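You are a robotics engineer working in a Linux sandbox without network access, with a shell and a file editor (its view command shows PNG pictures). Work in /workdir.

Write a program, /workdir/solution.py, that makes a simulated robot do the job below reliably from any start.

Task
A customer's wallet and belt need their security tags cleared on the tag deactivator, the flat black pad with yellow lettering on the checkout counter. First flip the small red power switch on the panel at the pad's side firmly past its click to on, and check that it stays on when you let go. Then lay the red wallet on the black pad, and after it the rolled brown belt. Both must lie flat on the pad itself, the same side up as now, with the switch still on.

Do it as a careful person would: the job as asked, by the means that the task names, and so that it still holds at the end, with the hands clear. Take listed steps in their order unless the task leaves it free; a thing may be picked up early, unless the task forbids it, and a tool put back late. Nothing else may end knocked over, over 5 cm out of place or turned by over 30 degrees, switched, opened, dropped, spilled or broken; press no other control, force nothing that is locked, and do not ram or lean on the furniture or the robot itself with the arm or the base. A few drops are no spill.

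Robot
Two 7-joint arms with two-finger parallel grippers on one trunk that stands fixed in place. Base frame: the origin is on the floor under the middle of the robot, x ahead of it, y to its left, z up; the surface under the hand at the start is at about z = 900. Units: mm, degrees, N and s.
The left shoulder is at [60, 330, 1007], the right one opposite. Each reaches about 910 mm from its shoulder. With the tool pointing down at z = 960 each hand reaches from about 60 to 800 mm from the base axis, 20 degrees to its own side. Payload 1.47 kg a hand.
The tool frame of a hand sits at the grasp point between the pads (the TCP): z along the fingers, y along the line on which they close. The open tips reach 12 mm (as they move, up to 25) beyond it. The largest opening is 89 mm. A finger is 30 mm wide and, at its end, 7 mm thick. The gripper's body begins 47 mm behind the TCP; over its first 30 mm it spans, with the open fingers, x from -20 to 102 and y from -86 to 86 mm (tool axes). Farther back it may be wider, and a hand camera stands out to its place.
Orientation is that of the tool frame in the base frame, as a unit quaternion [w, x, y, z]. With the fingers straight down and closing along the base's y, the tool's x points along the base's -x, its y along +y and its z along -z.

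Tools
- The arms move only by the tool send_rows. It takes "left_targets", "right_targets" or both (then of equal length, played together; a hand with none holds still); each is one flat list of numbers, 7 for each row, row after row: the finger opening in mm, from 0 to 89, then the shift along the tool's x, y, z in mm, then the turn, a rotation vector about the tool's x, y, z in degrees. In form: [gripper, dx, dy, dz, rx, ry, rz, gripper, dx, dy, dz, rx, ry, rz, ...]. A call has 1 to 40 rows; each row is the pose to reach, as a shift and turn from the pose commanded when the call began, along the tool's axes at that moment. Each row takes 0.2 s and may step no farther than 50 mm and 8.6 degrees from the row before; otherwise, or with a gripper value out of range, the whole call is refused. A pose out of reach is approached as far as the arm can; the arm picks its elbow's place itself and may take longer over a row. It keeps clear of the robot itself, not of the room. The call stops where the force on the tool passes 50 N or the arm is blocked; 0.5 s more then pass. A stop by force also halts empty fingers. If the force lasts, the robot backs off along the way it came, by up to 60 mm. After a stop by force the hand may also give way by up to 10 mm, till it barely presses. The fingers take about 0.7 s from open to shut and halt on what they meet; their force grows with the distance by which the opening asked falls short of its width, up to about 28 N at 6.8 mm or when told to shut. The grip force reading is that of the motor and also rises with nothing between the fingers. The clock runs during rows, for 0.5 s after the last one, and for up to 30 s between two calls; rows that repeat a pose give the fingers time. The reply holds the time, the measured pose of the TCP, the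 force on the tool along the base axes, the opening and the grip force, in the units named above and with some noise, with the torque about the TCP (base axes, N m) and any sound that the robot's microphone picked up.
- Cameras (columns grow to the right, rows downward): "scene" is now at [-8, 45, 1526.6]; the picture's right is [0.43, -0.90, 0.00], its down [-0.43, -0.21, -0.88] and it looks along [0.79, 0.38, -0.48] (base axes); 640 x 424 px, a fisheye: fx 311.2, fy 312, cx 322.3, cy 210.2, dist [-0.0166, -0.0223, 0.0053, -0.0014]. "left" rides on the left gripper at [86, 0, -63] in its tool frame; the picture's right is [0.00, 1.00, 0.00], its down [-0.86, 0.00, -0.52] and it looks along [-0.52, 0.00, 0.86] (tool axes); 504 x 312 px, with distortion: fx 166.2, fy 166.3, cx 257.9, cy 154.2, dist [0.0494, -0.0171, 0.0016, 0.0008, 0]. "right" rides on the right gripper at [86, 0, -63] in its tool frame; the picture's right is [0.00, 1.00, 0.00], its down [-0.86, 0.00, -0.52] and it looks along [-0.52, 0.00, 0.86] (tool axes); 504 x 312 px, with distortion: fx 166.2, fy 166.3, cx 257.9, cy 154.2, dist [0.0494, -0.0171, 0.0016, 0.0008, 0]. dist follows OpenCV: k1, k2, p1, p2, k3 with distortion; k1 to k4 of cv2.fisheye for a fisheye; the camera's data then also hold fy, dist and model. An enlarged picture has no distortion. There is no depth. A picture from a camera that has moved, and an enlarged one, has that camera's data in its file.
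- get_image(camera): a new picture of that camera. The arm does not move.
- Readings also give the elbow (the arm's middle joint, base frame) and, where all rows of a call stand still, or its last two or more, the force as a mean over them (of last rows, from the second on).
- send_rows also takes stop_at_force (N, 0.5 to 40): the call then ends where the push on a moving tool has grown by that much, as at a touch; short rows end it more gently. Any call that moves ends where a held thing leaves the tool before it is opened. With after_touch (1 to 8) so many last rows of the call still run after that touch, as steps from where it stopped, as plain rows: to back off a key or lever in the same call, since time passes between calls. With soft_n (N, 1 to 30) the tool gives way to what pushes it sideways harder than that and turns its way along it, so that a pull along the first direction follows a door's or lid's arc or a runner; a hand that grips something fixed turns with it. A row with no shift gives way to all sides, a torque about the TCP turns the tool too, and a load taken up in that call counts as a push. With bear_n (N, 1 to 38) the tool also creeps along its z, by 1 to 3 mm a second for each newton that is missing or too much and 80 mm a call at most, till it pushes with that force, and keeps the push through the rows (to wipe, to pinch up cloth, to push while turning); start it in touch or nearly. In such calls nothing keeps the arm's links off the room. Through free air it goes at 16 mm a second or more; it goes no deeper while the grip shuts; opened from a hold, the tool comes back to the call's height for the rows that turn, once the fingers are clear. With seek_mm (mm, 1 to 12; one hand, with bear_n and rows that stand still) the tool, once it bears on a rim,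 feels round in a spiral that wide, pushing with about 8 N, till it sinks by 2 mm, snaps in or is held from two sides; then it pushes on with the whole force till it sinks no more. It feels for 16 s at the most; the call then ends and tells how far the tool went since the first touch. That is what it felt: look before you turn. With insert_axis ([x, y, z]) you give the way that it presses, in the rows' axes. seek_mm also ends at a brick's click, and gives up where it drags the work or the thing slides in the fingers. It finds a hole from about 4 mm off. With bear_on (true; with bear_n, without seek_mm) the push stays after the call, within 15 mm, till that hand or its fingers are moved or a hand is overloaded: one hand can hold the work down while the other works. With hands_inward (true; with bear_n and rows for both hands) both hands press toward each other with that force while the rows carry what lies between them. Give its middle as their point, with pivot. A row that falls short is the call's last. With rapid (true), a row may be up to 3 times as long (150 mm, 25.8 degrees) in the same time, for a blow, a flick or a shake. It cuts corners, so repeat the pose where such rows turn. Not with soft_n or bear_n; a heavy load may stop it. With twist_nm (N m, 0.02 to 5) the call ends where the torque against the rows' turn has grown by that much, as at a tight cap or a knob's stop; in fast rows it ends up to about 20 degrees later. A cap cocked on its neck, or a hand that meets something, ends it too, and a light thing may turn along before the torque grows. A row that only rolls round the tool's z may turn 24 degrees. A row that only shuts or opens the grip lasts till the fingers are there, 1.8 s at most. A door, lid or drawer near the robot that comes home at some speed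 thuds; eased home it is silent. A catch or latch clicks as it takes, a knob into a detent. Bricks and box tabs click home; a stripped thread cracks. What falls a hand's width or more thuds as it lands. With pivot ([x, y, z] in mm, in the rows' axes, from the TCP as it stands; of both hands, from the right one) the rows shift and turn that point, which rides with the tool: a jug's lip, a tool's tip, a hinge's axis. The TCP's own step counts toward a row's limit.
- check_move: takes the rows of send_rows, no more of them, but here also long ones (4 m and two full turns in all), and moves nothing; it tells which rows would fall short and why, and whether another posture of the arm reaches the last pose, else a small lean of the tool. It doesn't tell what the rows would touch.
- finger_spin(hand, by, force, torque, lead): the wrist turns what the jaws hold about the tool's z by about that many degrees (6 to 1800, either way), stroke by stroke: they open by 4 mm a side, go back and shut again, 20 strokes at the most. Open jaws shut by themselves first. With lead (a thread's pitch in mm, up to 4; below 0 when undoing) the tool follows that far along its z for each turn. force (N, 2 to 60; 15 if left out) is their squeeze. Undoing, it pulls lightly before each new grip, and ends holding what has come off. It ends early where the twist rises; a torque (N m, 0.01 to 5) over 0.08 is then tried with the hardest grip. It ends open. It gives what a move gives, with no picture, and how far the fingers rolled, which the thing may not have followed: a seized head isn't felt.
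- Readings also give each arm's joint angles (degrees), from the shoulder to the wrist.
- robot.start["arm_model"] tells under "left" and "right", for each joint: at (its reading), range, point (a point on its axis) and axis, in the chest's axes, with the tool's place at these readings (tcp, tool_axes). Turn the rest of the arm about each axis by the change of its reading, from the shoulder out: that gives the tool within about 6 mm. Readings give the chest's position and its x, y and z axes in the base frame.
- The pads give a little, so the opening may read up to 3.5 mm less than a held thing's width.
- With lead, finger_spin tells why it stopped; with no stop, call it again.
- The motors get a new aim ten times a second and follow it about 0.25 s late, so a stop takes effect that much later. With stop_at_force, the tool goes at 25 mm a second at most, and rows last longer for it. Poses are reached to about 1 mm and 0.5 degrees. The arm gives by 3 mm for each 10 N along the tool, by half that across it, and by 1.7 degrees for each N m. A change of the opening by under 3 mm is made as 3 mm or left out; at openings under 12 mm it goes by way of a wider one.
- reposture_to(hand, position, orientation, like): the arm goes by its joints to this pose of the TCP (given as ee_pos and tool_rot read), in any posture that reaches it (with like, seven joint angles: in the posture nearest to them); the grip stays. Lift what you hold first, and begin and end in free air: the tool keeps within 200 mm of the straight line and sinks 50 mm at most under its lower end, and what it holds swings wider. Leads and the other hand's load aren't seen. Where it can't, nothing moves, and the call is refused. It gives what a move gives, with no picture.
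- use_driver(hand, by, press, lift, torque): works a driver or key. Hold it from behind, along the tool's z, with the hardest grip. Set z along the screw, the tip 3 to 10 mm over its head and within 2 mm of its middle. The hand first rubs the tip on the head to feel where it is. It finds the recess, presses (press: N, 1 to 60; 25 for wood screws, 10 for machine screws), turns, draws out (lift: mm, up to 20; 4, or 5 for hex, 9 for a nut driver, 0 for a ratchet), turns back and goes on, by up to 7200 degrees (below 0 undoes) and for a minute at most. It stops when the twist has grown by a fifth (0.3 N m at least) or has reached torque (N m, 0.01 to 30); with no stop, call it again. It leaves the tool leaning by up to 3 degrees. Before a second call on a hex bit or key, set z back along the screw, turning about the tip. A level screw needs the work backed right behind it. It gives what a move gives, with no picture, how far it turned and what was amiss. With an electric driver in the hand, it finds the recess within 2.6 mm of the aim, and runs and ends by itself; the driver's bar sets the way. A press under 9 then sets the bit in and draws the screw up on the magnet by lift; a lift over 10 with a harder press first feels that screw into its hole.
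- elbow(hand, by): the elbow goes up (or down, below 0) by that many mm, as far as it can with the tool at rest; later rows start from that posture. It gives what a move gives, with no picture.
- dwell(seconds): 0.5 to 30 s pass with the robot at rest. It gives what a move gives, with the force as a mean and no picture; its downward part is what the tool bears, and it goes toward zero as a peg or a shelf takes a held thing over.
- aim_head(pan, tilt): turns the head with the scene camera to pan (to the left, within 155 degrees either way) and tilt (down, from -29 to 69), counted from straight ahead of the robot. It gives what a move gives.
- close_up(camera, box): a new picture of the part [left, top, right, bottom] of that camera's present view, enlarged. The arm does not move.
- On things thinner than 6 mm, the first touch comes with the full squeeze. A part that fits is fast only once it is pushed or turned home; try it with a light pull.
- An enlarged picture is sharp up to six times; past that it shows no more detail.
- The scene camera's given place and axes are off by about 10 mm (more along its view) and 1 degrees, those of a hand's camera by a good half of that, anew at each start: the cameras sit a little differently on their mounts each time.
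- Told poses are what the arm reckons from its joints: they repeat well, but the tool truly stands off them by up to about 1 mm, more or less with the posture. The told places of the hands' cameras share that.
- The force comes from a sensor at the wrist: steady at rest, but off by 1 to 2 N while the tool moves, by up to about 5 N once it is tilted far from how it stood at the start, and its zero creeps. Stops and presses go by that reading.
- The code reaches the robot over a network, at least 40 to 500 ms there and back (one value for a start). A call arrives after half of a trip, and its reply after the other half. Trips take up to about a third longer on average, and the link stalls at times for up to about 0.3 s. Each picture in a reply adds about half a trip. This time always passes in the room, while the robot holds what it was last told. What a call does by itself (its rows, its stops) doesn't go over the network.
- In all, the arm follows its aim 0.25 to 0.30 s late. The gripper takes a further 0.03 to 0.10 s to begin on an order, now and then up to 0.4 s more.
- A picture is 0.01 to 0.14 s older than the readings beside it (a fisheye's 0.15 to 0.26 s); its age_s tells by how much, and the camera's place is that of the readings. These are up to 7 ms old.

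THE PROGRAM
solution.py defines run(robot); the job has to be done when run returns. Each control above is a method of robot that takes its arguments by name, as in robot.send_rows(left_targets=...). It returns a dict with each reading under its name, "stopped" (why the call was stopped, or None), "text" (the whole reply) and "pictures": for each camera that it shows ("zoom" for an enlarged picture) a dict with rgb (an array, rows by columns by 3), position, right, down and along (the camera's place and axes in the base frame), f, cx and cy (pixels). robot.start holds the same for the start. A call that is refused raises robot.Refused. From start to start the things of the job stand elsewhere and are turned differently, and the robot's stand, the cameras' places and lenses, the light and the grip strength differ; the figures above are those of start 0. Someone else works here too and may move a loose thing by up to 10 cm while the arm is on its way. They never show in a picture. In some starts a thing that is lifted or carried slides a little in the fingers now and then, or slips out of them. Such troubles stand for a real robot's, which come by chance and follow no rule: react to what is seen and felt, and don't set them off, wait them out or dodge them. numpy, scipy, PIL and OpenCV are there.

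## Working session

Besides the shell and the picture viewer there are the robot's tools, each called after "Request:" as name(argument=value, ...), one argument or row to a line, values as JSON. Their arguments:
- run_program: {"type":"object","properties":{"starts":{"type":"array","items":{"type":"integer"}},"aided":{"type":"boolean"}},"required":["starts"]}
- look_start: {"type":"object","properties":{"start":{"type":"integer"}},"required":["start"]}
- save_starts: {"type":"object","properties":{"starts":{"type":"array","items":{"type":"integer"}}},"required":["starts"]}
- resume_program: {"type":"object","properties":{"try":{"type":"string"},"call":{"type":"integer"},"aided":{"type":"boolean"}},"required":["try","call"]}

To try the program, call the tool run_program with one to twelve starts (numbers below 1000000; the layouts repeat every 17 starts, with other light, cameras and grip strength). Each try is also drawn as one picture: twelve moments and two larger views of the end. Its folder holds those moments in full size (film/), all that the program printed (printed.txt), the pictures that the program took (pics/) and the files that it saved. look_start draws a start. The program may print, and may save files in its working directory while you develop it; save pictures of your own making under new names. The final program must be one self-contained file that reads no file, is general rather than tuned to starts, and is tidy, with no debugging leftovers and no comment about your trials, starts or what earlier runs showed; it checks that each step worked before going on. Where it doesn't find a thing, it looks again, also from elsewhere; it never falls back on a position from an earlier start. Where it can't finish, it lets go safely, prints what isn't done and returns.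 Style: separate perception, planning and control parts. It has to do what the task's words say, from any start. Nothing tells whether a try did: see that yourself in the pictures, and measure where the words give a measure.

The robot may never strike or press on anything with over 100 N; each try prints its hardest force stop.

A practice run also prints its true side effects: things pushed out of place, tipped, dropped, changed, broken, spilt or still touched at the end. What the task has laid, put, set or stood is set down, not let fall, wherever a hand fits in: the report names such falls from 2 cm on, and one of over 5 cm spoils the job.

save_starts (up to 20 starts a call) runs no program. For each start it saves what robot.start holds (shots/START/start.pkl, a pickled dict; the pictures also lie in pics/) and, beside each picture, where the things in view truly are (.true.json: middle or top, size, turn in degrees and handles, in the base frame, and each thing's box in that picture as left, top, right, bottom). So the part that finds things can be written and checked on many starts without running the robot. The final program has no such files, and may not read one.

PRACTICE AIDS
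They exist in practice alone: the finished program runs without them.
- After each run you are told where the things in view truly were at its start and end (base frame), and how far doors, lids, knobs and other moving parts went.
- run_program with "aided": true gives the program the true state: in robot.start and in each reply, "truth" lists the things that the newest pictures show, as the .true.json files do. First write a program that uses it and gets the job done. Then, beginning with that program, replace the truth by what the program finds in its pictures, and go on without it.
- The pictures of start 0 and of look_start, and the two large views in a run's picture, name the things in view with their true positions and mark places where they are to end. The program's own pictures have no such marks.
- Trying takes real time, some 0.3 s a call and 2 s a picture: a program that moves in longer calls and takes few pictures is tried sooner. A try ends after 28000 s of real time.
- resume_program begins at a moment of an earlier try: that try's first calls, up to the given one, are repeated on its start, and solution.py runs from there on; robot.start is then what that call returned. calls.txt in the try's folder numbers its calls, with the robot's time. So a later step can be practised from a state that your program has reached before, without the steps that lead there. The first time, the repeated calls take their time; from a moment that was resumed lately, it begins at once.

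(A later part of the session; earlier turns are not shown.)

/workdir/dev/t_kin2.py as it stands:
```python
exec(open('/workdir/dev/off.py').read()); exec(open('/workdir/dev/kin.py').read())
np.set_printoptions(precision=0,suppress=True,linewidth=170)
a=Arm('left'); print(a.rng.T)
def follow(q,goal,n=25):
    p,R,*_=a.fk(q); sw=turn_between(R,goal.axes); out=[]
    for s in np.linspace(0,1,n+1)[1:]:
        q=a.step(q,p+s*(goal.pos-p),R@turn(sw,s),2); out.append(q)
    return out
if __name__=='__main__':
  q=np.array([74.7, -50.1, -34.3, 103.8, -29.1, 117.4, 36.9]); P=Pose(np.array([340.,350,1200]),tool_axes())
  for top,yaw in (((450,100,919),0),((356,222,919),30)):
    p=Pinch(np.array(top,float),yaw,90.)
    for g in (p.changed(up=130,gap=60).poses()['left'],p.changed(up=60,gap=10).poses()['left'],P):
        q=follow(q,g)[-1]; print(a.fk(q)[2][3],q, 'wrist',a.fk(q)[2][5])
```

```bash
cd /workdir && cat src/c_things.py
```

```text
# ----------------------------------------------------------------------------------------
# Perception: things
# ----------------------------------------------------------------------------------------

# For each colour: the range of its hue (0 red, 1 yellow), its least saturation and brightness.
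TINTS = {"red": (-0.35, 0.1, 0.3, 45), "brown": (0.13, 0.5, 0.15, 30), "yellow": (0.6, 1.3, 0.35, 70)}


def tinted(view, grid, tint):
    """Which points of a grid show in that colour."""
    colours, seen = view.sample(grid)
    red, green, blue = np.moveaxis(cv2.GaussianBlur(colours, (3, 3), 0), -1, 0)
    chroma = red - np.minimum(green, blue)
    low, high, saturation, brightness = TINTS[tint]
    return (seen & (green - blue > low * chroma) & (green - blue < high * chroma)
            & (chroma > saturation * red) & (red > brightness))


def on_counter(view, pad, grid, tint):
    """Which points of a grid show in that colour and lie over the counter."""
    return tinted(view, grid, tint) & (counter_of(pad).gap(grid) < 8)


def opened(mask, size):
    """The mask without what is narrower than size."""
    return cv2.morphologyEx(mask.astype(np.uint8), cv2.MORPH_OPEN, np.ones((size, size)))


def largest_patch(mask):
    _, labels, stats, _ = cv2.connectedComponentsWithStats(mask.astype(np.uint8), connectivity=4)
    return (labels == 1 + np.argmax([*stats[1:, cv2.CC_STAT_AREA], 0])).astype(np.uint8)


def best_match(mask, grid, inside, around):
    """Where a mask best fills one template and leaves a second one empty, and how well (up to 1)."""
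    template = (inside / inside.sum() - around / around.sum()).astype(np.float32)
    scores = cv2.filter2D(mask.astype(np.float32), -1, template, borderType=cv2.BORDER_CONSTANT)
    best = np.unravel_index(scores.argmax(), scores.shape)
    return scores[best], grid[best]


def find_pad(view, centre, half):
    """The pad, by the yellow lettering in its middle, whose lines run along its width."""
    grid = plane_grid(at_height(centre, COUNTER_Z + PAD_SIZE[2]), half, 2.0)
    radius = np.linalg.norm(plane_grid(np.zeros(3), 100, 2.0), axis=-1)
    colours, seen = view.sample(grid)
    dark = seen & (colours.max(-1) < 0.6 * np.percentile(colours[seen].min(-1), 90))
    yellow = tinted(view, grid, "yellow") & (cv2.blur(dark.astype(np.float32), (61, 61)) > 0.7)
    score, middle = best_match(yellow, grid, radius < 50, (radius > 70) & (radius < 100))
    if score < 0.06:
        return None
    grid = plane_grid(middle, 80, 0.5)
    letters = grid[tinted(view, grid, "yellow")] - middle
    yaw = max(np.arange(-45, 45, 0.5),
              key=lambda yaw: np.sum(np.histogram(letters @ heading(yaw), np.arange(-90, 90, 2))[0] ** 2))
    extent = np.percentile(letters @ turn(Z, yaw), (0.5, 99.5), axis=0)
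    return pad_at(middle + turn(Z, yaw) @ extent.mean(0), yaw)


def find_lever(view, pad):
    """The middle of the switch's red lever on the panel to the pad's right."""
    panel = panel_of(pad)
    grid = plane_grid(at_height(panel.top, COUNTER_Z + LEVER_HEIGHT), 120, 1.0)
    lever = grid[largest_patch(tinted(view, grid, "red") & (panel.gap(grid) < -5)) > 0]
    return lever.mean(0) if 80 < len(lever) < 900 else None


def find_wallet(view, pad, centre, half):
    """The wallet with its top at the height of centre, within half of it."""
    grid = plane_grid(centre, np.add(half, 70), 3.0)
    red = on_counter(view, pad, grid, "red")
    matches = []
    for yaw in range(-90, 90, 10):
        gap = wallet_at(centre, yaw).gap(plane_grid(centre, 90, 3.0))
        matches.append((*best_match(red, grid, gap < 0, (gap > 8) & (gap < 22)), yaw))
    score, top, yaw = max(matches, key=lambda match: match[0])
    if score < 0.5:
        return None
    wallet = wallet_at(top, yaw)
    for margin in (16.0, 6.0):
        wallet = fit_wallet(view, pad, wallet, margin)
    return wallet


def extents(view, thing):
    """How far a thing's silhouette, laid on the plane of its top, reaches each way."""
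    rim = thing.outline()
    foot = view.onto_plane(rim - (thing.size[2] - 2) * Z, thing.top[2])
    return np.max(np.vstack([rim, foot]) @ COMPASS.T, 0)


def fit_wallet(view, pad, guess, margin):
    """Fit the wallet's silhouette to the red that lies within a margin round the guessed one."""
    grid = plane_grid(guess.top, 110, 1.0)
    red = grid[opened(on_counter(view, pad, grid, "red"), 3) > 0] @ COMPASS.T
    shown = red[np.all(red < extents(view, guess) + margin, 1)].max(0)

    def moved(change):
        return wallet_at(guess.top + (change[0], change[1], 0.0), guess.yaw + change[2])

    return moved(least_squares(lambda change: extents(view, moved(change)) - shown,
                               np.zeros(3), loss="cauchy", f_scale=1.5).x)


def find_belt(view, pad, centre, half):
    """The belt with its top at the height of centre: a brown ring whose coils share their middle."""
    grid = plane_grid(centre, np.add(half, 70), 2.0)
    radius = np.linalg.norm(plane_grid(np.zeros(3), 76, 2.0), axis=-1)
    score, middle = best_match(on_counter(view, pad, grid, "brown"), grid, (radius > 32) & (radius < BELT_RADIUS - 2),
                               (radius > BELT_RADIUS + 12) & (radius < BELT_RADIUS + 28))
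    if score < 0.45:
        return None
    grid = plane_grid(middle, 75, 0.5)
    shade = np.log(cv2.GaussianBlur(view.sample(grid)[0].sum(-1), (0, 0), 1.2) + 30)
    brown = tinted(view, grid, "brown")
    points, slopes = grid[brown], np.stack([*np.gradient(shade), 0 * shade], -1)[brown]
    strengths, normals = np.linalg.norm(slopes, axis=1), unit(slopes + 1e-9)

    def roundness(spot, tolerance):
        """How much edge within the ring runs round the spot."""
        offsets = points - at_height(spot, middle[2])
        ring = np.clip((BELT_RADIUS - HOLE_RADIUS) / 2 - np.abs(np.linalg.norm(offsets, axis=1)
                                                              - (BELT_RADIUS + HOLE_RADIUS) / 2), 0, 2)
        return np.sum(strengths * ring * np.exp(-(np.cross(offsets, normals)[:, 2] / tolerance) ** 2))

    spot = max(plane_grid(middle, 16, 4.0).reshape(-1, 3), key=lambda spot: roundness(spot, 6.0))[:2]
    spot = minimize(lambda spot: -roundness(spot, 4.0), spot, method="Powell", options={"xtol": 0.01}).x
    top = at_height(spot, middle[2])
    whiteness = view.sample(top + np.linspace(29, 39, 6)[:, None, None] * COMPASS)[0].min(-1).mean(0)
    return belt_at(top, bearing(whiteness ** 2 @ COMPASS) - 90.0)    # the buckle is a quarter turn from the white tag


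def find_lying(finder, size, view, pad, centre, half):
    """Find a thing that lies on the counter or, seen a little nearer, on the pad."""
    thing = finder(view, pad, at_height(centre, COUNTER_Z + size[2]), half)
    if thing is not None:
        raised = view.onto_plane(thing.top, pad.top[2] + size[2])
        if pad.gap(raised) < 0:
            return finder(view, pad, raised, 20.0)
    return thing


def at_true_height(pad, views, things):
    """Two sightings of a thing, brought to where it lies or, if it rests on something else, to where they meet."""
    def tops(z):
        return [view.onto_plane(thing.top, z) for view, thing in zip(views, things)]

    on_the_counter = COUNTER_Z + things[0].size[2]
    meeting = min(on_the_counter + np.arange(36), key=lambda z: np.linalg.norm(np.subtract(*tops(z))))
    note('meeting', float(meeting - on_the_counter))
    lying = on_the_counter + PAD_SIZE[2] * (pad.gap(np.mean(tops(meeting), 0)) < 0)
    return [thing._replace(top=top) for thing, top in zip(things, tops(meeting if meeting > lying + 7 else lying))]


def wallet_from_above(pad, views, top):
    """The wallet near top, from the views of both hands."""
    wallets = [find_wallet(view, pad, top, 110.0) for view in views]
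    if None in wallets:
        return None
    one, other = at_true_height(pad, views, wallets)
    return wallet_at((one.top + other.top) / 2, one.yaw + wrap(other.yaw - one.yaw, 180.0) / 2)


def belt_from_above(pad, views, top):
    """The belt near top, from two views of a hand that has rolled round it: the camera's error turns with the hand."""
    belts = [find_belt(view, pad, top, 110.0) for view in views]
    if None in belts:
        return None
    one, other = at_true_height(pad, views, belts)
    roll = np.radians(bearing(views[1].axes[:, 0]) - bearing(views[0].axes[:, 0]))
    return other._replace(top=(one.top + other.top + np.cross(Z, other.top - one.top) / np.tan(roll / 2)) / 2)


def find_clutter(view, centre, half):
    """The points of the counter on which something may stand, since they do not show bare and even."""
    grid = plane_grid(at_height(centre, COUNTER_Z + 20), half, 3.0)
    colours, seen = view.sample(grid)
    colours = cv2.GaussianBlur(colours, (3, 3), 0)
    low, high = colours.min(-1), colours.max(-1)
    plain = (seen & (low > 0.45 * np.percentile(low[seen], 90)) & (low > 0.85 * high)
             & (np.hypot(*np.gradient(np.log(low + 10))) < 0.07))
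    counter = cv2.convexHull(cv2.findNonZero(opened(plain, 13)))
    taken = cv2.fillConvexPoly(np.zeros(plain.shape, np.uint8), counter, 1) > largest_patch(opened(plain, 3))
    return grid[cv2.erode(opened(taken, 7), np.ones((3, 3))) > 0]
```

```bash
cd /workdir && cat src/d_plan.py
```

```text
# ----------------------------------------------------------------------------------------
# Planning
# ----------------------------------------------------------------------------------------

PINCH_LEAN, PINCH_PITCH = 16.0, 25.0   # the hands lean apart and back, for room and for reach
PINCH_DEPTH = 12.0                     # the tips' lowest corners stand this far under the wallet's top
PINCH_GAP = 9.0                        # the tips come down this far beside the wallet
BELT_OPENING = 54.0                    # puts the inner finger in the middle of the belt's hole
BELT_DEPTH = 20.0                      # how far the tips go down the belt's wall
CARRY_Z = COUNTER_Z + 45.0             # carried things pass over all that lies on the counter
EDGE_MARGIN = 15.0                     # things are laid this far within the pad's edge
ROOMY = 18.0                           # more room than this is not sought

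Scene = namedtuple("Scene", "pad lever wallet belt clutter")


def tracks_of(holds):
    """Each hand's poses at these holds."""
    stages = [hold.poses() for hold in holds]
    return {hand: [stage[hand] for stage in stages] for hand in stages[0]}


def tracks_between(start, goal, step):
    """Each hand's poses while one hold changes evenly into another."""
    return tracks_of([start._make(old + share * (new - old) for old, new in zip(start, goal))
                      for share in shares(start.poses(), goal.poses(), step)])


class Pinch(namedtuple("Pinch", "top yaw width")):
    """Both shut hands facing yaw, with their tips a width apart to either side of a wallet's top."""

    def poses(self):
        poses = {}
        for hand, side in SIDES.items():
            axes = tool_axes(self.yaw, PINCH_PITCH, -side * PINCH_LEAN)
            inner_edge = axes @ (0, side * FINGER_THICKNESS, SHUT_TIPS)
            lowest_corner = axes @ (-FINGER_WIDTH / 2, -side * FINGER_THICKNESS, SHUT_TIPS)
            place = self.top + side * self.width / 2 * heading(self.yaw + 90) - inner_edge
            poses[hand] = Pose(at_height(place, self.top[2] - PINCH_DEPTH - lowest_corner[2]), axes)
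        return poses

    def changed(self, up=0.0, gap=0.0):
        return Pinch(self.top + up * Z, self.yaw, self.width + 2 * gap)

    def hovers(self):
        return [self.changed(up=45.0, gap=PINCH_GAP + 6)]


class WallGrip(namedtuple("WallGrip", "top yaw pitch roll", defaults=(0.0,))):
    """The left hand facing yaw, astride the left wall of a belt with that top, or rolled round that top."""

    def poses(self):
        inner_face = np.sqrt(HOLE_RADIUS ** 2 - (FINGER_WIDTH / 2) ** 2)   # where a flat finger meets the hole
        axes = tool_axes(self.yaw, self.pitch)
        place = ((inner_face + BELT_RADIUS) / 2 * heading(self.yaw + 90) - BELT_DEPTH / 2 * Z
                 - (SHUT_TIPS - BELT_DEPTH / 2) * axes[:, 2])
        roll = turn(-axes[:, 2], self.roll)
        return {"left": Pose(self.top + roll @ place, roll @ axes)}

    def changed(self, up):
        return self._replace(top=self.top + up * Z)

    def hovers(self):
        hover = self.changed(up=50.0)
        return [hover._replace(roll=80.0 if self.yaw < -30 else -80.0), hover]


class Room:
    """What the hands have to keep clear of while they handle one of the goods."""

    def __init__(self, scene, handled):
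        pad, panel = scene.pad, panel_of(scene.pad)
        lever = Thing(scene.lever + 15 * Z, pad.yaw, np.array([22.0, 12.0, 30.0]), 0.0)
        scanner = Thing(panel.point(60, -145, 90), pad.yaw, np.array([210.0, 210.0, 135.0]), 0.0)
        goods = [thing for thing in (scene.wallet, scene.belt) if thing is not None]
        self.blocks = [pad, panel, lever, scanner] + [thing for thing in goods if thing is not handled]
        smeared = [thing.gap(scene.clutter) < thing.size[2] + 5 for thing in (pad, panel, *goods)]
        self.clutter = cKDTree(scene.clutter[~np.any(smeared, 0), :2])

    def clearance(self, hold, opening):
        """The hands' least distance from all that rises above the surface on which they work."""
        points = np.vstack([hand_points(pose, opening) for pose in hold.poses().values()])
        beside = np.array([self.clutter.query(points[:, :2])[0]] + [block.gap(points) for block in self.blocks])
        above = points[:, 2] - np.array([[COUNTER_Z + BELT_SIZE[2]]] + [block.top[2:] for block in self.blocks])
        distances = np.where(above > 0, np.hypot(np.maximum(beside, 0), 1.5 * above), beside)
        return np.min(distances[above.min(1) < 2.0])


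def hand_points(pose, opening):
    """Points all over the outside of a gripper."""
    half = opening / 2
    profile = np.array([(15, half + 7, 24), (15, half + 13, 14), (15, half + 19, -20),
                        (8, half + 51, -38), (22, 50, -47), (37, 50, -150)])
    edge = np.linspace(profile[:-1], profile[1:], 5).reshape(-1, 3)
    points = [edge * (x, y, 1) for x, y in product((-1, 0, 1), (-1, 1))]
    camera_and_box = [*product((75, 110), (-16, 16), (-60,)), *product((-56,), (-18, 18), (-83,))]
    return pose.pos + np.vstack([*points, camera_and_box]) @ pose.axes.T


class Arm:
    """An arm's chain of joints, to foresee where its elbow goes."""

    def __init__(self, model, chest):
        self.zero, self.limits = np.array(model["at"]), np.transpose(model["range"])
        self.points, self.axes = np.add(model["point"], chest), unit(np.array(model["axis"]))
        self.tool = Pose(np.add(model["tcp"], chest), np.transpose(model["tool_axes"]))

    def posed(self, joints):
        """The tool's pose, and the joints' places and axes, at these joint angles."""
        shift, frame, points, axes = np.zeros(3), np.eye(3), [], []
        for point, axis, swing in zip(self.points, self.axes, turn(self.axes, (joints - self.zero)[:, None])):
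            points.append(shift + frame @ point)
            axes.append(frame @ axis)
            frame = frame @ swing
            shift = points[-1] - frame @ point
        return Pose(shift + frame @ self.tool.pos, frame @ self.tool.axes), np.array(points), np.array(axes)

    def elbow(self, joints):
        return self.posed(joints)[1][3]

    def follow(self, joints, goals):
        """The joint angles while the tool goes straight from goal to goal with the least joint motion."""
        for start, goal in zip([self.posed(joints)[0], *goals], goals):
            for share in np.linspace(0, 1, 13)[1:]:
                aim, (tool, points, axes) = blend(start, goal, share), self.posed(joints)
                miss = [*(aim.pos - tool.pos) / 1000, *np.radians(tool.axes @ turn_between(tool.axes, aim.axes))]
                effect = np.hstack([np.cross(axes, tool.pos - points) / 1000, axes])
                change = effect @ np.linalg.solve(effect.T @ effect + 1e-5 * np.eye(6), miss)
                joints = np.clip(joints + np.degrees(change), *self.limits)
                yield joints


def arm_room(arm, joints, route, pad):
    """The left arm's least margin on a route: to the gate's post, the counter, its joints' ends and a sudden swing."""
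    way = np.array(list(arm.follow(joints, tracks_of(route[0].hovers() + route)["left"])))
    points = np.array([arm.posed(joints)[1] for joints in way])
    links = np.linspace(points[:, 1:5], points[:, 2:6], 4) - pad.point(*GATE_POST)
    return min(np.linalg.norm(links[..., :2], axis=-1).min() - 160,
               points[:, 3, 2].min() - (COUNTER_Z - 30),
               10 * (np.abs(way[:, None] - arm.limits).min() - 1),
               8 * (28 - np.abs(np.diff(way, axis=0)).max()))


def shoulder(hand):
    return SHOULDER * (1, SIDES[hand], 1)


def spare_reach(poses):
    """How much farther the arms could stretch at these poses."""
    x, y, z = np.transpose([(pose.pos - shoulder(hand)) @ pose.axes - WRIST_BACK * Z for hand, pose in poses.items()])
    return ARM_LENGTH - np.max(np.hypot(np.hypot(x, y) - WRIST_ASIDE, z))


def switch_poses(pad, lever, along, up=0.0):
    """The shut right hand, the front of its tips so far along the lever's way from the lever's middle."""
    axes = tool_axes(pad.yaw, 22.0)
    return {"right": Pose(lever + along * heading(pad.yaw) + up * Z - axes @ (FINGER_WIDTH / 2, 0, SHUT_TIPS), axes)}


def withdrawn(hand, pose, rise):
    """The pose raised, and drawn back if the arm would not reach there."""
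    raised = pose._replace(pos=pose.pos + rise * Z)
    lacking = max(3.0 - spare_reach({hand: raised}), 0.0)
    return raised._replace(pos=raised.pos - 1.3 * lacking * heading(bearing(pose.pos - shoulder(hand))))


def pad_margin(pad, thing):
    """How far within the pad's edge the whole thing lies."""
    return -np.max(pad.gap(thing.outline()))


def apart(wallet, belt):
    return wallet.gap(belt.top) - BELT_RADIUS


def laid_on(pad, thing, y):
    """The thing laid near the pad's front edge, where the arms still reach, y left of its middle."""
    depth = -np.min((thing.outline() - thing.top) @ heading(pad.yaw))
    return thing._replace(top=pad.point(depth + EDGE_MARGIN - PAD_SIZE[0] / 2, y, thing.size[2]))


def belt_place(pad, wallet):
    """The place left of the wallet that has most room to it, also for the buckle, and to the pad's edge."""
    places = [laid_on(pad, belt_at(pad.top), y) for y in range(90, 50, -1)]
    return max(places, key=lambda belt: min(apart(wallet, belt) - 9, -pad.gap(belt.point(0, BELT_RADIUS)), ROOMY))


def carry_route(pad, start, end, height):
    """The holds from lifting a thing of that height to setting it down; it enters the pad from the front."""
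    x, y, _ = pad.local(end.top)
    before = end._replace(top=pad.point(max(-PAD_SIZE[0] / 2 - 65, min(pad.local(start.top)[0], x)), y))
    high = max(CARRY_Z + height, start.top[2] + 20)
    return [hold.changed(up=high - hold.top[2]) for hold in (start, before, end)] + [end]


def wallet_routes(scene, wallet):
    """Routes that pinch the wallet across or lengthwise and lay it on the pad's right part, the best first."""
    room, pad, ahead = Room(scene, scene.wallet), scene.pad, bearing(wallet.top)
    rated = []
    for quarter in (0, 1):
        start = Pinch(wallet.top, ahead + wrap(wallet.yaw + 90 * quarter - ahead, 180.0), WALLET_SIZE[1 - quarter])
        yaw = pad.yaw - 10.0                                     # draws the right hand back from the lever
        end = Pinch(laid_on(pad, wallet_at(pad.top, yaw - 90 * quarter), 12.0 - start.width / 2).top, yaw, start.width)
        merit = min(room.clearance(start.changed(gap=PINCH_GAP), 0.0), ROOMY) - 0.3 * max(abs(start.yaw - ahead) - 35, 0)
        rated.append((merit - 2 * quarter, [start] + carry_route(pad, start, end, WALLET_SIZE[2])))
    return [route for _, route in sorted(rated, key=lambda entry: -entry[0])]


def belt_routes(scene, belt):
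    """Routes that take the belt by its wall, off the buckle and as upright as the reach allows, the best first."""
    room, place = Room(scene, scene.belt), belt_place(scene.pad, scene.wallet)
    rated = []
    for swing, pitch in product(range(-60, 61, 20), range(0, 25, 2)):
        start = WallGrip(belt.top, bearing(belt.top - SHOULDER) + swing, pitch)
        end = WallGrip(place.top, bearing(place.top - SHOULDER), pitch)
        route = [start] + carry_route(scene.pad, start, end, BELT_SIZE[2])
        if min(spare_reach(hold.poses()) for hold in route) > 5:
            at_buckle = abs(wrap(start.yaw + 90 - belt.yaw)) < 50
            merit = min(room.clearance(start, BELT_OPENING), ROOMY) - 20 * at_buckle
            rated.append((merit - 0.05 * abs(swing - 10) - pitch, route))
    return [route for _, route in sorted(rated, key=lambda entry: -entry[0])]
```

```bash
cd /workdir && cat src/e_control.py
```

```text
# ----------------------------------------------------------------------------------------
# Control
# ----------------------------------------------------------------------------------------

def row_to(origin, pose, opening):
    shift = origin.axes.T @ (pose.pos - origin.pos)
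    return [float(number) for number in (opening, *shift, *turn_between(origin.axes, pose.axes))]


class Body:
    """The arms, head and cameras. It keeps each hand's commanded pose, since rows count from it."""

    def __init__(self, robot):
        self.robot = robot
        self.reading = robot.start
        self.aim = {hand: self.pose(hand) for hand in SIDES}
        self.opening = dict.fromkeys(SIDES, WIDE_OPEN)
        self.corrections = dict.fromkeys(("scene", *SIDES), Correction())
        self.sounds = []

    def pose(self, hand):
        w, x, y, z = self.reading[hand + "_tool_rot"]
        return Pose(np.array(self.reading[hand + "_ee_pos"]), Rotation.from_quat([x, y, z, w]).as_matrix())

    def joints(self, hand):
        return np.array(self.reading[hand + "_joint angles"])

    def force(self, hand):
        return np.array(self.reading[hand + "_contact_force"])

    def width(self, hand):
        return self.reading[hand + "_opening"]

    def squeeze(self):
        """The force with which something pushes the two hands apart."""
        way = unit(self.pose("left").pos - self.pose("right").pos)
        return (self.force("left") - self.force("right")) @ way / 2

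    def rows(self, tracks):
        return {hand + "_targets": [number for pose in track
                                    for number in row_to(self.aim[hand], pose, self.opening[hand])]
                for hand, track in tracks.items()}

    def play(self, tracks, **options):
        """Play one pose a row for each hand; tell whether the hands got to the end."""
        for first in range(0, len(next(iter(tracks.values()))), MAX_ROWS):
            part = {hand: track[first:first + MAX_ROWS] for hand, track in tracks.items()}
            self.reading = self.robot.send_rows(**self.rows(part), **options)
            self.sounds.append(str(self.reading.get("heard", "")))
            short = [hand for hand in part
                     if self.reading["stopped"] or f"{hand} hand out of reach" in self.reading["text"]]
            for hand, track in part.items():
                self.aim[hand] = self.pose(hand) if hand in short else track[-1]
            if short:
                return False
        return True

    def try_move(self, goals, step=40.0, rest=0, **options):
        """Move the hands straight to their goals, at most step mm a row, and rest some rows there."""
        stages = [*shares(self.aim, goals, step), *[1.0] * rest]
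        return self.play({hand: [blend(self.aim[hand], goal, share) for share in stages]
                          for hand, goal in goals.items()}, **options)

    def move(self, goals, **options):
        if not self.try_move(goals, **options):
            raise Setback(self.reading["stopped"] or "a hand fell short of its goal")

    def align(self, goals):
        """Move free hands to their goals and take out what they miss them by."""
        self.move(goals, step=10.0, rest=2)
        self.aim.update({hand: self.pose(hand) for hand in goals})
        self.move(goals)

    def grip(self, hand, opening):
        self.opening[hand] = opening
        self.try_move({hand: self.aim[hand]}, rest=4)

    def spread(self, by):
        """Move each hand that far away from the other one."""
        way = unit(at_height(self.aim["left"].pos - self.aim["right"].pos, 0.0))
        self.try_move({hand: aim._replace(pos=aim.pos + by * SIDES[hand] * way) for hand, aim in self.aim.items()},
                      step=3.0)

    def can_reach(self, tracks):
        """Whether each hand could pass through its poses from where it is."""
        try:
            return "fall short" not in self.robot.check_move(**self.rows(tracks))["text"]
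        except self.robot.Refused:
            return False

    def reposture(self, hand, pose, like):
        x, y, z, w = Rotation.from_matrix(pose.axes).as_quat()
        self.reading = self.robot.reposture_to(hand=hand, position=[float(n) for n in pose.pos],
                                               orientation=[float(n) for n in (w, x, y, z)], like=list(like))
        self.aim[hand] = self.pose(hand)

    def bring_elbow_to(self, hand, z):
        self.reading = self.robot.elbow(hand=hand, by=float(z - self.reading[hand + "_elbow"][2]))
        self.aim[hand] = self.pose(hand)

    def aim_head(self, pan, tilt):
        self.reading = self.robot.aim_head(pan=float(pan), tilt=float(tilt))

    def look(self, camera):
        picture = self.robot.get_image(camera=camera)["pictures"][camera]
        return View(camera, picture, self.corrections[camera])

    def enlarge(self, view, centre, half):
        """A new, enlarged picture of a level patch; the camera has to stand as it did for view."""
        picture = self.robot.close_up(camera=view.camera, box=view.box_round(centre, half))["pictures"]["zoom"]
        return View(view.camera, picture, self.corrections[view.camera])
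```

```bash
cd /workdir && cat src/f_job.py; cat dev/build.sh; cat dev/spy.py
```

```text
# ----------------------------------------------------------------------------------------
# The job
# ----------------------------------------------------------------------------------------

PARK = {hand: Pose(np.array([340.0, side * 350.0, 1200.0]), tool_axes()) for hand, side in SIDES.items()}
# Postures of the parked left arm, with its elbow swung ever farther out and away from the gate.
ELBOW_SWINGS = [(-102, 51, 145, 103, -30, 119, 39), (-92, 57, 145, 102, -35, 124, 46),
                (-84, 61, 146, 101, -38, 128, 52), (-75, 66, 149, 100, -42, 134, 59)]
ELBOW_UPRIGHT = (-92, 0, 100, 72, 0, 113, 0)     # the way to them from where the second joint is below zero
RIGHT_PARKED = (0, -31, 0, 107, 0, 105, 0)
# Where the left hand looks over the counter from (place, yaw, pitch); the right one mirrors it.
LOOKOUTS = [((400, 190, 1100), -25, 28), ((430, 200, 1090), -85, 10),
            ((600, 130, 1060), -10, 35), ((520, 170, 1080), 45, 5)]
HEAD_PANS = (5.0, 30.0, -20.0)
WORKPLACE, WORKPLACE_HALF = np.array([590.0, 0.0, COUNTER_Z]), 350.0
SQUEEZE = 11.0          # each hand aims this far into the wallet; the arms' give makes it about 10 N
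MAX_ATTEMPTS = 12


class Job:
    def __init__(self, robot):
        self.body = Body(robot)
        self.left_arm = Arm(robot.start["arm_model"]["left"], robot.start["chest position"])
        self.pad = None
        self.lever_off = None
        self.tried = []
        self.undone = ["switch the deactivator on", "lay the wallet on the pad", "lay the belt on the pad"]

    def work(self):
        """Look, do the first step that is not done, and look again, until all of them are."""
        for attempt in range(MAX_ATTEMPTS + 1):
            try:
                self.park()
                if self.pad is None:
                    self.get_bearings(attempt)
                scene = self.look()
                steps = self.open_steps(scene)
                self.undone = list(steps)
                if not steps or attempt == MAX_ATTEMPTS:
                    return
                steps[self.undone[0]](scene)
            except (Setback, self.body.robot.Refused) as setback:
                print(f"Setback: {setback}")

    def open_steps(self, scene):
        pad, wallet, belt = scene.pad, scene.wallet, scene.belt
        switched = (scene.lever - self.lever_off) @ heading(pad.yaw) > 8
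        belt_laid = belt is not None and pad_margin(pad, belt) > 2 and (wallet is None or apart(wallet, belt) > -2)
        wallet_laid = (wallet is not None and pad_margin(pad, wallet) > 2
                       and (belt_laid or apart(wallet, belt_place(pad, wallet)) > 6))
        steps = {"switch the deactivator on": (switched, self.switch_on),
                 "lay the wallet on the pad": (wallet_laid, self.lay_wallet),
                 "lay the belt on the pad": (belt_laid, self.lay_belt)}
        return {name: step for name, (done, step) in steps.items() if not done}

    # -- Looking --

    def park(self):
        """Take the hands up and out of the scene camera's way."""
        body = self.body
        low = [hand for hand in SIDES if body.aim[hand].pos[2] < COUNTER_Z + 140]
        for rise in (25.0, 90.0) if low else ():
            body.try_move({hand: withdrawn(hand, body.aim[hand], rise) for hand in low}, step=rise / 3)
        if self.pad is None or not body.try_move(PARK) or body.joints("left")[1] < 0:
            body.reposture("right", PARK["right"], RIGHT_PARKED)
            body.reposture("left", self.left_arm.posed(np.array(ELBOW_UPRIGHT))[0], ELBOW_UPRIGHT)
            body.reposture("left", PARK["left"], ELBOW_SWINGS[1])

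    def overviews(self):
        for pan in HEAD_PANS:
            self.body.aim_head(pan, 45.0)
            yield self.body.enlarge(self.body.look("scene"), turn(Z, pan) @ WORKPLACE, WORKPLACE_HALF)

    def lookout_views(self, shift=np.zeros(3)):
        for place, yaw, pitch in LOOKOUTS:
            self.body.try_move({hand: Pose((place + shift) * (1, side, 1), tool_axes(side * yaw, pitch))
                                for hand, side in SIDES.items()}, rest=2)
            yield from map(self.body.look, SIDES)

    def get_bearings(self, attempt):
        """Find the pad and calibrate the three cameras on it; a later attempt looks from other places."""
        for overview in self.overviews():
            pad = find_pad(overview, WORKPLACE, 500.0)
            if pad is not None:
                break
        else:
            raise Setback("the pad is not to be seen")
        views = [overview, *self.lookout_views(attempt % 3 * np.array([20.0, -10.0, 5.0]))]
        self.body.corrections = calibrate(views, pad)
        self.pad = find_pad(View("scene", overview.picture, self.body.corrections["scene"]), pad.top, 200.0)
        if self.pad is None:
            raise Setback("the pad is not to be seen")
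        self.park()

    def look(self):
        """Where the lever and the goods are; what one view does not show is sought in further ones."""
        lever = wallet = belt = clutter = None
        for view in chain(self.overviews(), self.lookout_views()):
            clutter = find_clutter(view, WORKPLACE, 450.0) if clutter is None else clutter
            lever = find_lever(view, self.pad) if lever is None else lever
            wallet = wallet or find_lying(find_wallet, WALLET_SIZE, view, self.pad, WORKPLACE, WORKPLACE_HALF)
            belt = belt or find_lying(find_belt, BELT_SIZE, view, self.pad, WORKPLACE, WORKPLACE_HALF)
            if lever is not None and wallet and belt:
                break
        if view.camera != "scene":
            self.park()
        if lever is None:
            raise Setback("the switch is not to be seen")
        if self.lever_off is None:
            self.lever_off = lever
        return Scene(self.pad, lever, wallet, belt, clutter)

    # -- The switch --

    def switch_on(self, scene):
        body, pad = self.body, scene.pad
        body.opening["right"] = 0.0
        body.move(switch_poses(pad, scene.lever, -28.0, up=45.0), rest=2)
        lever = find_lever(body.look("right"), pad)
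        if lever is None or np.linalg.norm(lever - scene.lever) > 20:
            raise Setback("the hand's camera does not show the switch")
        body.move(switch_poses(pad, lever, -16.0), step=8.0, stop_at_force=8.0)
        at_rest = body.force("right")
        body.sounds.clear()
        for along in np.arange(5.0, 26.0, 1.5):
            arrived = body.try_move(switch_poses(pad, lever, along), step=1.0, stop_at_force=38.0)
            push = (at_rest - body.force("right")) @ heading(pad.yaw)
            if "click" in " ".join(body.sounds) or push > 38 or not arrived:
                break
        if push < 10:
            body.try_move(switch_poses(pad, lever, along + 12.0), step=0.7, stop_at_force=6.0)
        body.try_move(switch_poses(pad, lever, -16.0), step=6.0)

    # -- Fetching and carrying --

    def choose(self, routes):
        """The best route that the parked arms can follow, untried ones first; swings the left elbow for it."""
        def tries(route):
            return sum(np.linalg.norm(hold.top - route[0].top) < 15 and abs(hold.yaw - route[0].yaw) < 10
                       for hold in self.tried)

        body, arm = self.body, self.left_arm
        for route in sorted(routes, key=tries)[:8]:
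            room, joints = max((arm_room(arm, joints, route, self.pad), joints) for joints in ELBOW_SWINGS)
            if room > 0:
                body.bring_elbow_to("left", arm.elbow(joints)[2])
                note('NOTE route', route[0], float(room), joints[0], body.joints("left")[0], float(arm_room(arm, body.joints("left"), route, self.pad)))
                if (arm_room(arm, body.joints("left"), route, self.pad) > 0
                        and body.can_reach(tracks_of(route[0].hovers()[-1:] + route))):
                    self.tried.append(route[0])
                    return route
        raise Setback("no way to take it is in reach")

    def home_in(self, scene, thing, routes_for, find_from_above):
        """Hover over a thing and correct the route by what the hands' cameras show of it."""
        route = self.choose(routes_for(scene, thing))
        for _ in range(3):
            last, views = route[0], []
            for hover in last.hovers():
                self.body.try_move(hover.poses(), rest=2)
                views += map(self.body.look, hover.poses())
            seen = find_from_above(self.pad, views, last.top)
            if seen is None:
                raise Setback("the hands' cameras do not show it")
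            note('seen', seen.top, float(seen.yaw))
            route = min(routes_for(scene, seen), key=lambda route: abs(route[0].yaw - last.yaw), default=None)
            shift = np.linalg.norm(seen.top - last.top)
            if route is None or shift > 45 or abs(route[0].yaw - last.yaw) > 15:
                raise Setback("it has been moved")
            if shift < 10:
                return route
        raise Setback("it does not stay in one place")

    def carry(self, holds, steps, is_held):
        """Go through the holds while the thing is held; if the way is barred, take it back to where it lay."""
        for count, step in enumerate(steps, 1):
            arrived = self.body.play(tracks_between(holds[count - 1], holds[count], step))
            if not is_held():
                raise Setback("it is not held")
            if not arrived:
                for hold in reversed(holds[:count]):
                    if is_held():
                        self.body.try_move(hold.poses(), step=6.0)
                raise Setback("the hands did not get through with it")

    def lay_wallet(self, scene):
        def is_held():
            note('squeeze', body.squeeze() - at_rest)
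            return body.squeeze() - at_rest > 3.5

        if scene.wallet is None:
            raise Setback("the wallet is not to be seen")
        body = self.body
        body.opening.update(left=0.0, right=0.0)
        route = self.home_in(scene, scene.wallet, wallet_routes, wallet_from_above)
        beside, held = route[0].changed(gap=PINCH_GAP), [pinch.changed(gap=-SQUEEZE) for pinch in route]
        body.align(beside.changed(up=26.0).poses())
        body.move(beside.poses(), step=3.0, stop_at_force=5.0)
        at_rest = body.squeeze()
        try:
            self.carry([beside, held[0]], (3.0,), is_held)
            self.carry(held, (8.0, 18.0, 15.0, 4.0), is_held)
        finally:
            body.spread(SQUEEZE + 5)

    def lay_belt(self, scene):
        def is_held():
            return 24 < body.width("left") < 50

        if scene.belt is None:
            raise Setback("the belt is not to be seen")
        body = self.body
        body.opening["left"] = BELT_OPENING
        *way, end = self.home_in(scene, scene.belt, belt_routes, belt_from_above)
        body.align(way[0].changed(up=BELT_DEPTH + 8).poses())
        body.try_move(way[0].poses(), step=3.0, stop_at_force=5.0)
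        short = body.pose("left").pos[2] - way[0].poses()["left"].pos[2]
        if short > BELT_DEPTH / 2:
            raise Setback("the finger did not go into the belt's hole")
        way[0] = way[0].changed(up=short)
        try:
            body.grip("left", 0.0)
            if not is_held():
                raise Setback("the fingers did not take the belt's wall")
            self.carry(way, (8.0, 20.0, 15.0), is_held)
            body.try_move(end.changed(up=-4.0).poses(), step=2.0, stop_at_force=4.0)
        finally:
            body.grip("left", BELT_OPENING)


def run(robot):
    job = Job(robot)
    job.work()
    print("Not done: " + "; ".join(job.undone) if job.undone else "Done: the switch is on, wallet and belt lie on the pad.")
cd /workdir && cat src/*.py dev/spy.py > solution.py && python -m py_compile solution.py


# ---- development recorder ----
import pickle as _pickle, time as _time, traceback as _tb
_trace = open('trace.txt', 'w')
def note(*a):
    _trace.write(' '.join(str(np.round(x, 1).tolist()) if isinstance(x, (np.ndarray, float)) else str([np.round(v).tolist() for v in x]) if isinstance(x, tuple) and hasattr(x, '_fields') else str(x) for x in a) + '\n'); _trace.flush()
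class _Spy:
    def __init__(s, robot):
        s._r = robot; s.start = robot.start; s.Refused = robot.Refused; s.log = []; s.n = 0
    def __getattr__(s, name):
        f = getattr(s._r, name)
        def call(**kw):
            s.n += 1
            try: r = f(**kw)
            except s.Refused as e:
                note(s.n, name, 'REFUSED', e); raise
            if r['pictures']:
                s.log.append(dict(n=s.n, camera=kw['camera'], zoom=name == 'close_up', pic=list(r['pictures'].values())[0], truth=r.get('truth')))
                note(s.n, name, kw['camera'], *[f"{t['name'][7:]}{t['centre']}y{t['yaw']}t{t['tilt']}" for t in r.get('truth') or [] if t['name'].startswith('tagged')])
            elif name == 'check_move': note(s.n, name, r['text'][:110].replace('\n', ' '))
            else:
                hs = [h for h in SIDES if h + '_targets' in kw or kw.get('hand') == h]
                usual = ('left_', 'right_', 'chest', 'head', 'left joints', 'right joints', 'stopped', 'text', 'truth', 'pictures', 'stops so')
                note(s.n, name, 't', r['t'], *[f"{h[0]}{r[h+'_ee_pos']} F{r[h+'_contact_force']} o{r[h+'_opening']}/{r[h+'_grip_force']} E{[round(v) for v in r[h+'_elbow']]}" for h in hs],
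                     *([f"J{r[h+'_joint angles']}" for h in hs] if name == 'reposture_to' else []),
                     {k: str(v)[:90] for k, v in r.items() if k != 't' and not k.startswith(usual)} or '', (r['stopped'] or '')[:90])
            return r
        return call
_run = run
def run(robot):
    spy = _Spy(robot)
    try: _run(spy)
    finally: _pickle.dump(spy.log, open('log.pkl', 'wb'))
```

```bash
cd /workdir && sh dev/build.sh && cat dev/summ.py && sed -n 1,60p dev/t_kin4.py | cut -c1-200 | head -40
```

```text
import sys,re,glob
for d in sys.argv[1:]:
    L=open(d+'/trace.txt').read().split('\n'); print('==',d)
    truth=None; sq=[]
    for l in L:
        m=re.search(r'wallet\[(\S+), (\S+), (\S+)\]y(\S+?)t(\d+)',l); b=re.search(r'belt\[(\S+), (\S+), (\S+)\]y(\S+?)t(\d+)',l)
        if m:
            w=tuple(float(x) for x in m.groups())
            if truth!=w: print('  W',w,l.split()[0]); truth=w
        if b:
            bb=tuple(float(x) for x in b.groups())
            if globals().get('tb')!=bb: print('  B',bb,l.split()[0]); tb=bb
        if l.startswith('squeeze'): sq.append(l.split()[1]); continue
        if sq and not re.match(r'\d+ send_rows',l): print('  sq',*sq); sq=[]
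        if 'seen' in l or 'NOTE' in l or 'meeting' in l: print('  ',l.replace('np.float64','')[:150])
        elif re.search('passed its|blocked|REFUSED|out of reach|fall short|left the|thud|slid|slip',l): print('  !!',l[:260])
    tb=None
__name__='x'
exec(open('/workdir/dev/t_kin2.py').read())
import json
LAY=[]
for s in range(17):
    d={t['name']:t for t in json.load(open(f'/workdir/shots/{s}/pics/000_scene.true.json'))['things']}
    LAY.append((np.array(d['tagged wallet']['centre'][:2]+[919.]),d['tagged wallet']['yaw'],np.array(d['tagged belt']['centre'][:2]+[934.]),pad_at(np.array(d['tag deactivator pad']['top']),0)))
def rate(qs,pad):
    F=np.array([a.fk(k)[2] for k in qs]); post=pad.top[:2]+(-1010,370)
    pts=np.linspace(F[:,1:5],F[:,2:6],4).reshape(-1,3)
    qs=np.array(qs)
    return np.linalg.norm(pts[:,:2]-post,axis=1).min(),F[:,3,2].min(),qs[:,3].max(),np.abs(qs[:,1]).max(),np.abs(qs[:,5]).max(),np.abs(np.diff(qs,axis=0)).max()
def go(q,goals,n=6):
    qs=[]
    for g in goals: qs+=follow(q,g,n); q=qs[-1]
    return qs
def wallet_run(q,w,yaw,pad,up=100,gap=30):
    p=Pinch(w,yaw,90.); e=Pinch(pad.point(-30,-33,19),-10.,90.)
    return go(q,[h.poses()['left'] for h in (p.changed(up=up,gap=gap),p.changed(up=45,gap=15),p,*carry_route(pad,p,e,19),e.changed(up=60))])
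```

Request:
run_program(
  starts=[70,71,73],
  aided=true,
)

```text
start 70: the program ran to its end; ended at 122 s after 75 calls; force stops 0; side effects: none; picture: runs/026_start70/film.png
truly, at the start (base frame, mm): tagged wallet middle [356.0, 221.0, 909.0], turned 73.0 degrees; tag deactivator pad top [810.0, 80.0, 922.0], turned -90.0 degrees; tagged belt middle [354.0, 69.0, 917.0], turned -133.0 degrees; priced polish tin middle [568.0, 220.0, 912.0], turned -90.0 degrees; cash register clear key middle [567.0, -610.0, 1057.0], slid to -0.0 (shut 0.0, open 5.0); cash register drawer middle [474.0, -700.0, 931.0], slid to 0.0 (shut 0.0, open 260.0); cash register cash key middle [567.0, -790.0, 1057.0], slid to -0.0 (shut 0.0, open 5.0)
truly, at the end (base frame, mm): tag deactivator power switch middle [766.0, -95.0, 964.0], turned to 25.0 degrees (shut -25.0, open 25.0); tagged wallet middle [783.0, 48.0, 931.0], turned -11.0 degrees; tag deactivator pad top [810.0, 80.0, 922.0], turned -90.0 degrees; tagged belt middle [768.0, 168.0, 939.0], turned -65.0 degrees; priced polish tin middle [568.0, 220.0, 912.0], turned -90.0 degrees
truly, parts that move: cash register clear key slides from 0 (shut) to 5 (open) mm: -0 at the start, -0 to -0 on the way, -0 at the end; cash register drawer slides from 0 (shut) to 260 (open) mm: 0 at the start, 0 to 0 on the way, 0 at the end; cash register cash key slides from 0 (shut) to 5 (open) mm: -0 at the start, -0 to -0 on the way, -0 at the end; tag deactivator power switch turns from -25 (shut) to 25 (open) degrees: -25 at the start, -25 to 25 on the way, 25 at the end
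Done: the switch is on, wallet and belt lie on the pad.

start 71: the program ran to its end; ended at 127 s after 78 calls; force stops 0; side effects: none; picture: runs/026_start71/film.png
truly, at the start (base frame, mm): tagged wallet middle [521.0, 3.0, 909.0], turned 115.0 degrees; tag deactivator pad top [760.0, 80.0, 922.0], turned -90.0 degrees; tagged belt middle [338.0, -71.0, 917.0], turned -21.0 degrees; priced polish tin middle [550.0, 150.0, 912.0], turned -90.0 degrees
truly, at the end (base frame, mm): tag deactivator power switch middle [716.0, -95.0, 964.0], turned to 25.0 degrees (shut -25.0, open 25.0); tagged wallet middle [725.0, 35.0, 931.0], turned 81.0 degrees; tag deactivator pad top [760.0, 80.0, 922.0], turned -90.0 degrees; tagged belt middle [719.0, 166.0, 939.0], turned 20.0 degrees; cash register clear key middle [517.0, -610.0, 1057.0], slid to -0.0 (shut 0.0, open 5.0); priced polish tin middle [550.0, 150.0, 912.0], turned -90.0 degrees; cash register drawer middle [424.0, -700.0, 931.0], slid to 0.0 (shut 0.0, open 260.0)
truly, parts that move: cash register clear key slides from 0 (shut) to 5 (open) mm: -0 at the start, -0 to -0 on the way, -0 at the end; cash register drawer slides from 0 (shut) to 260 (open) mm: 0 at the start, 0 to 0 on the way, 0 at the end; tag deactivator power switch turns from -25 (shut) to 25 (open) degrees: -25 at the start, -25 to 25 on the way, 25 at the end
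Done: the switch is on, wallet and belt lie on the pad.

start 73: the program ran to its end; ended at 122 s after 75 calls; force stops 0; side effects: none; picture: runs/026_start73/film.png
truly, at the start (base frame, mm): tagged wallet middle [313.0, 148.0, 909.0], turned -100.0 degrees; tag deactivator pad top [760.0, 30.0, 922.0], turned -90.0 degrees; tagged belt middle [560.0, 56.0, 917.0], turned -9.0 degrees
truly, at the end (base frame, mm): tag deactivator power switch middle [716.0, -145.0, 964.0], turned to 25.0 degrees (shut -25.0, open 25.0); tagged wallet middle [726.0, -16.0, 931.0], turned -99.0 degrees; tag deactivator pad top [760.0, 30.0, 922.0], turned -90.0 degrees; tagged belt middle [719.0, 115.0, 939.0], turned -18.0 degrees; priced polish tin middle [550.0, 206.0, 912.0], turned -90.0 degrees; cash register clear key middle [517.0, -660.0, 1057.0], slid to -0.0 (shut 0.0, open 5.0)
truly, parts that move: cash register clear key slides from 0 (shut) to 5 (open) mm: -0 at the start, -0 to -0 on the way, -0 at the end; tag deactivator power switch turns from -25 (shut) to 25 (open) degrees: -25 at the start, -25 to 25 on the way, 25 at the end
Done: the switch is on, wallet and belt lie on the pad.
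```

```bash
cd /workdir && python dev/summ.py runs/026_* | cut -c1-170
```

```text
== runs/026_start70
  W (356.0, 221.0, 909.0, 73.0, 0.0) 5
  B (354.0, 69.0, 917.0, -133.0, 0.0) 5
   NOTE route [[352.0, 220.0, 919.0], 72.0, 90.0] 89.4 -75 -75.6 87.4
   meeting 0.0
   seen [354.3, 222.4, 919.0] 73.7
  sq 11.0 10.4 9.0 7.5 7.7
  W (783.0, 48.0, 931.0, -11.0, 0.0) 53
   NOTE route [[353.0, 71.0, 932.0], -82.0, 10, 0.0] 126.3 -75 -76.8 125.7
   meeting 0.0
   seen [353.9, 69.9, 932.0] 75.9
  B (768.0, 168.0, 939.0, -65.0, 0.0) 74
== runs/026_start71
  W (521.0, 3.0, 909.0, 115.0, 0.0) 5
  B (338.0, -71.0, 917.0, -21.0, 0.0) 5
   NOTE route [[516.0, 3.0, 919.0], 25.0, 114.0] 171.0 -75 -77.8 171.0
   meeting 0.0
   seen [520.9, 3.0, 919.0] -65.0
  sq 9.3 8.9 7.9 6.5 6.7
  W (725.0, 35.0, 931.0, 81.0, 0.0) 53
   NOTE route [[338.0, -69.0, 932.0], -55.0, 0, 0.0] 156.8 -84 -85.4 153.7
   meeting 0.0
   seen [337.0, -70.4, 932.0] -185.1
  B (719.0, 166.0, 939.0, 20.0, 0.0) 77
== runs/026_start73
  W (313.0, 148.0, 909.0, -100.0, 0.0) 5
  B (560.0, 56.0, 917.0, -9.0, 0.0) 5
   NOTE route [[310.0, 147.0, 919.0], -9.0, 114.0] 80.1 -92 -90.7 81.3
   meeting 0.0
   seen [312.8, 145.8, 919.0] 80.9
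  sq 13.4 13.5 7.4 6.3 6.5
  W (726.0, -16.0, 931.0, -99.0, 0.0) 53
   NOTE route [[558.0, 56.0, 932.0], -9.0, 4, 0.0] 158.8 -92 -94.7 155.4
   meeting 0.0
   seen [558.9, 56.5, 932.0] -170.0
  B (719.0, 115.0, 939.0, -18.0, 0.0) 74
```

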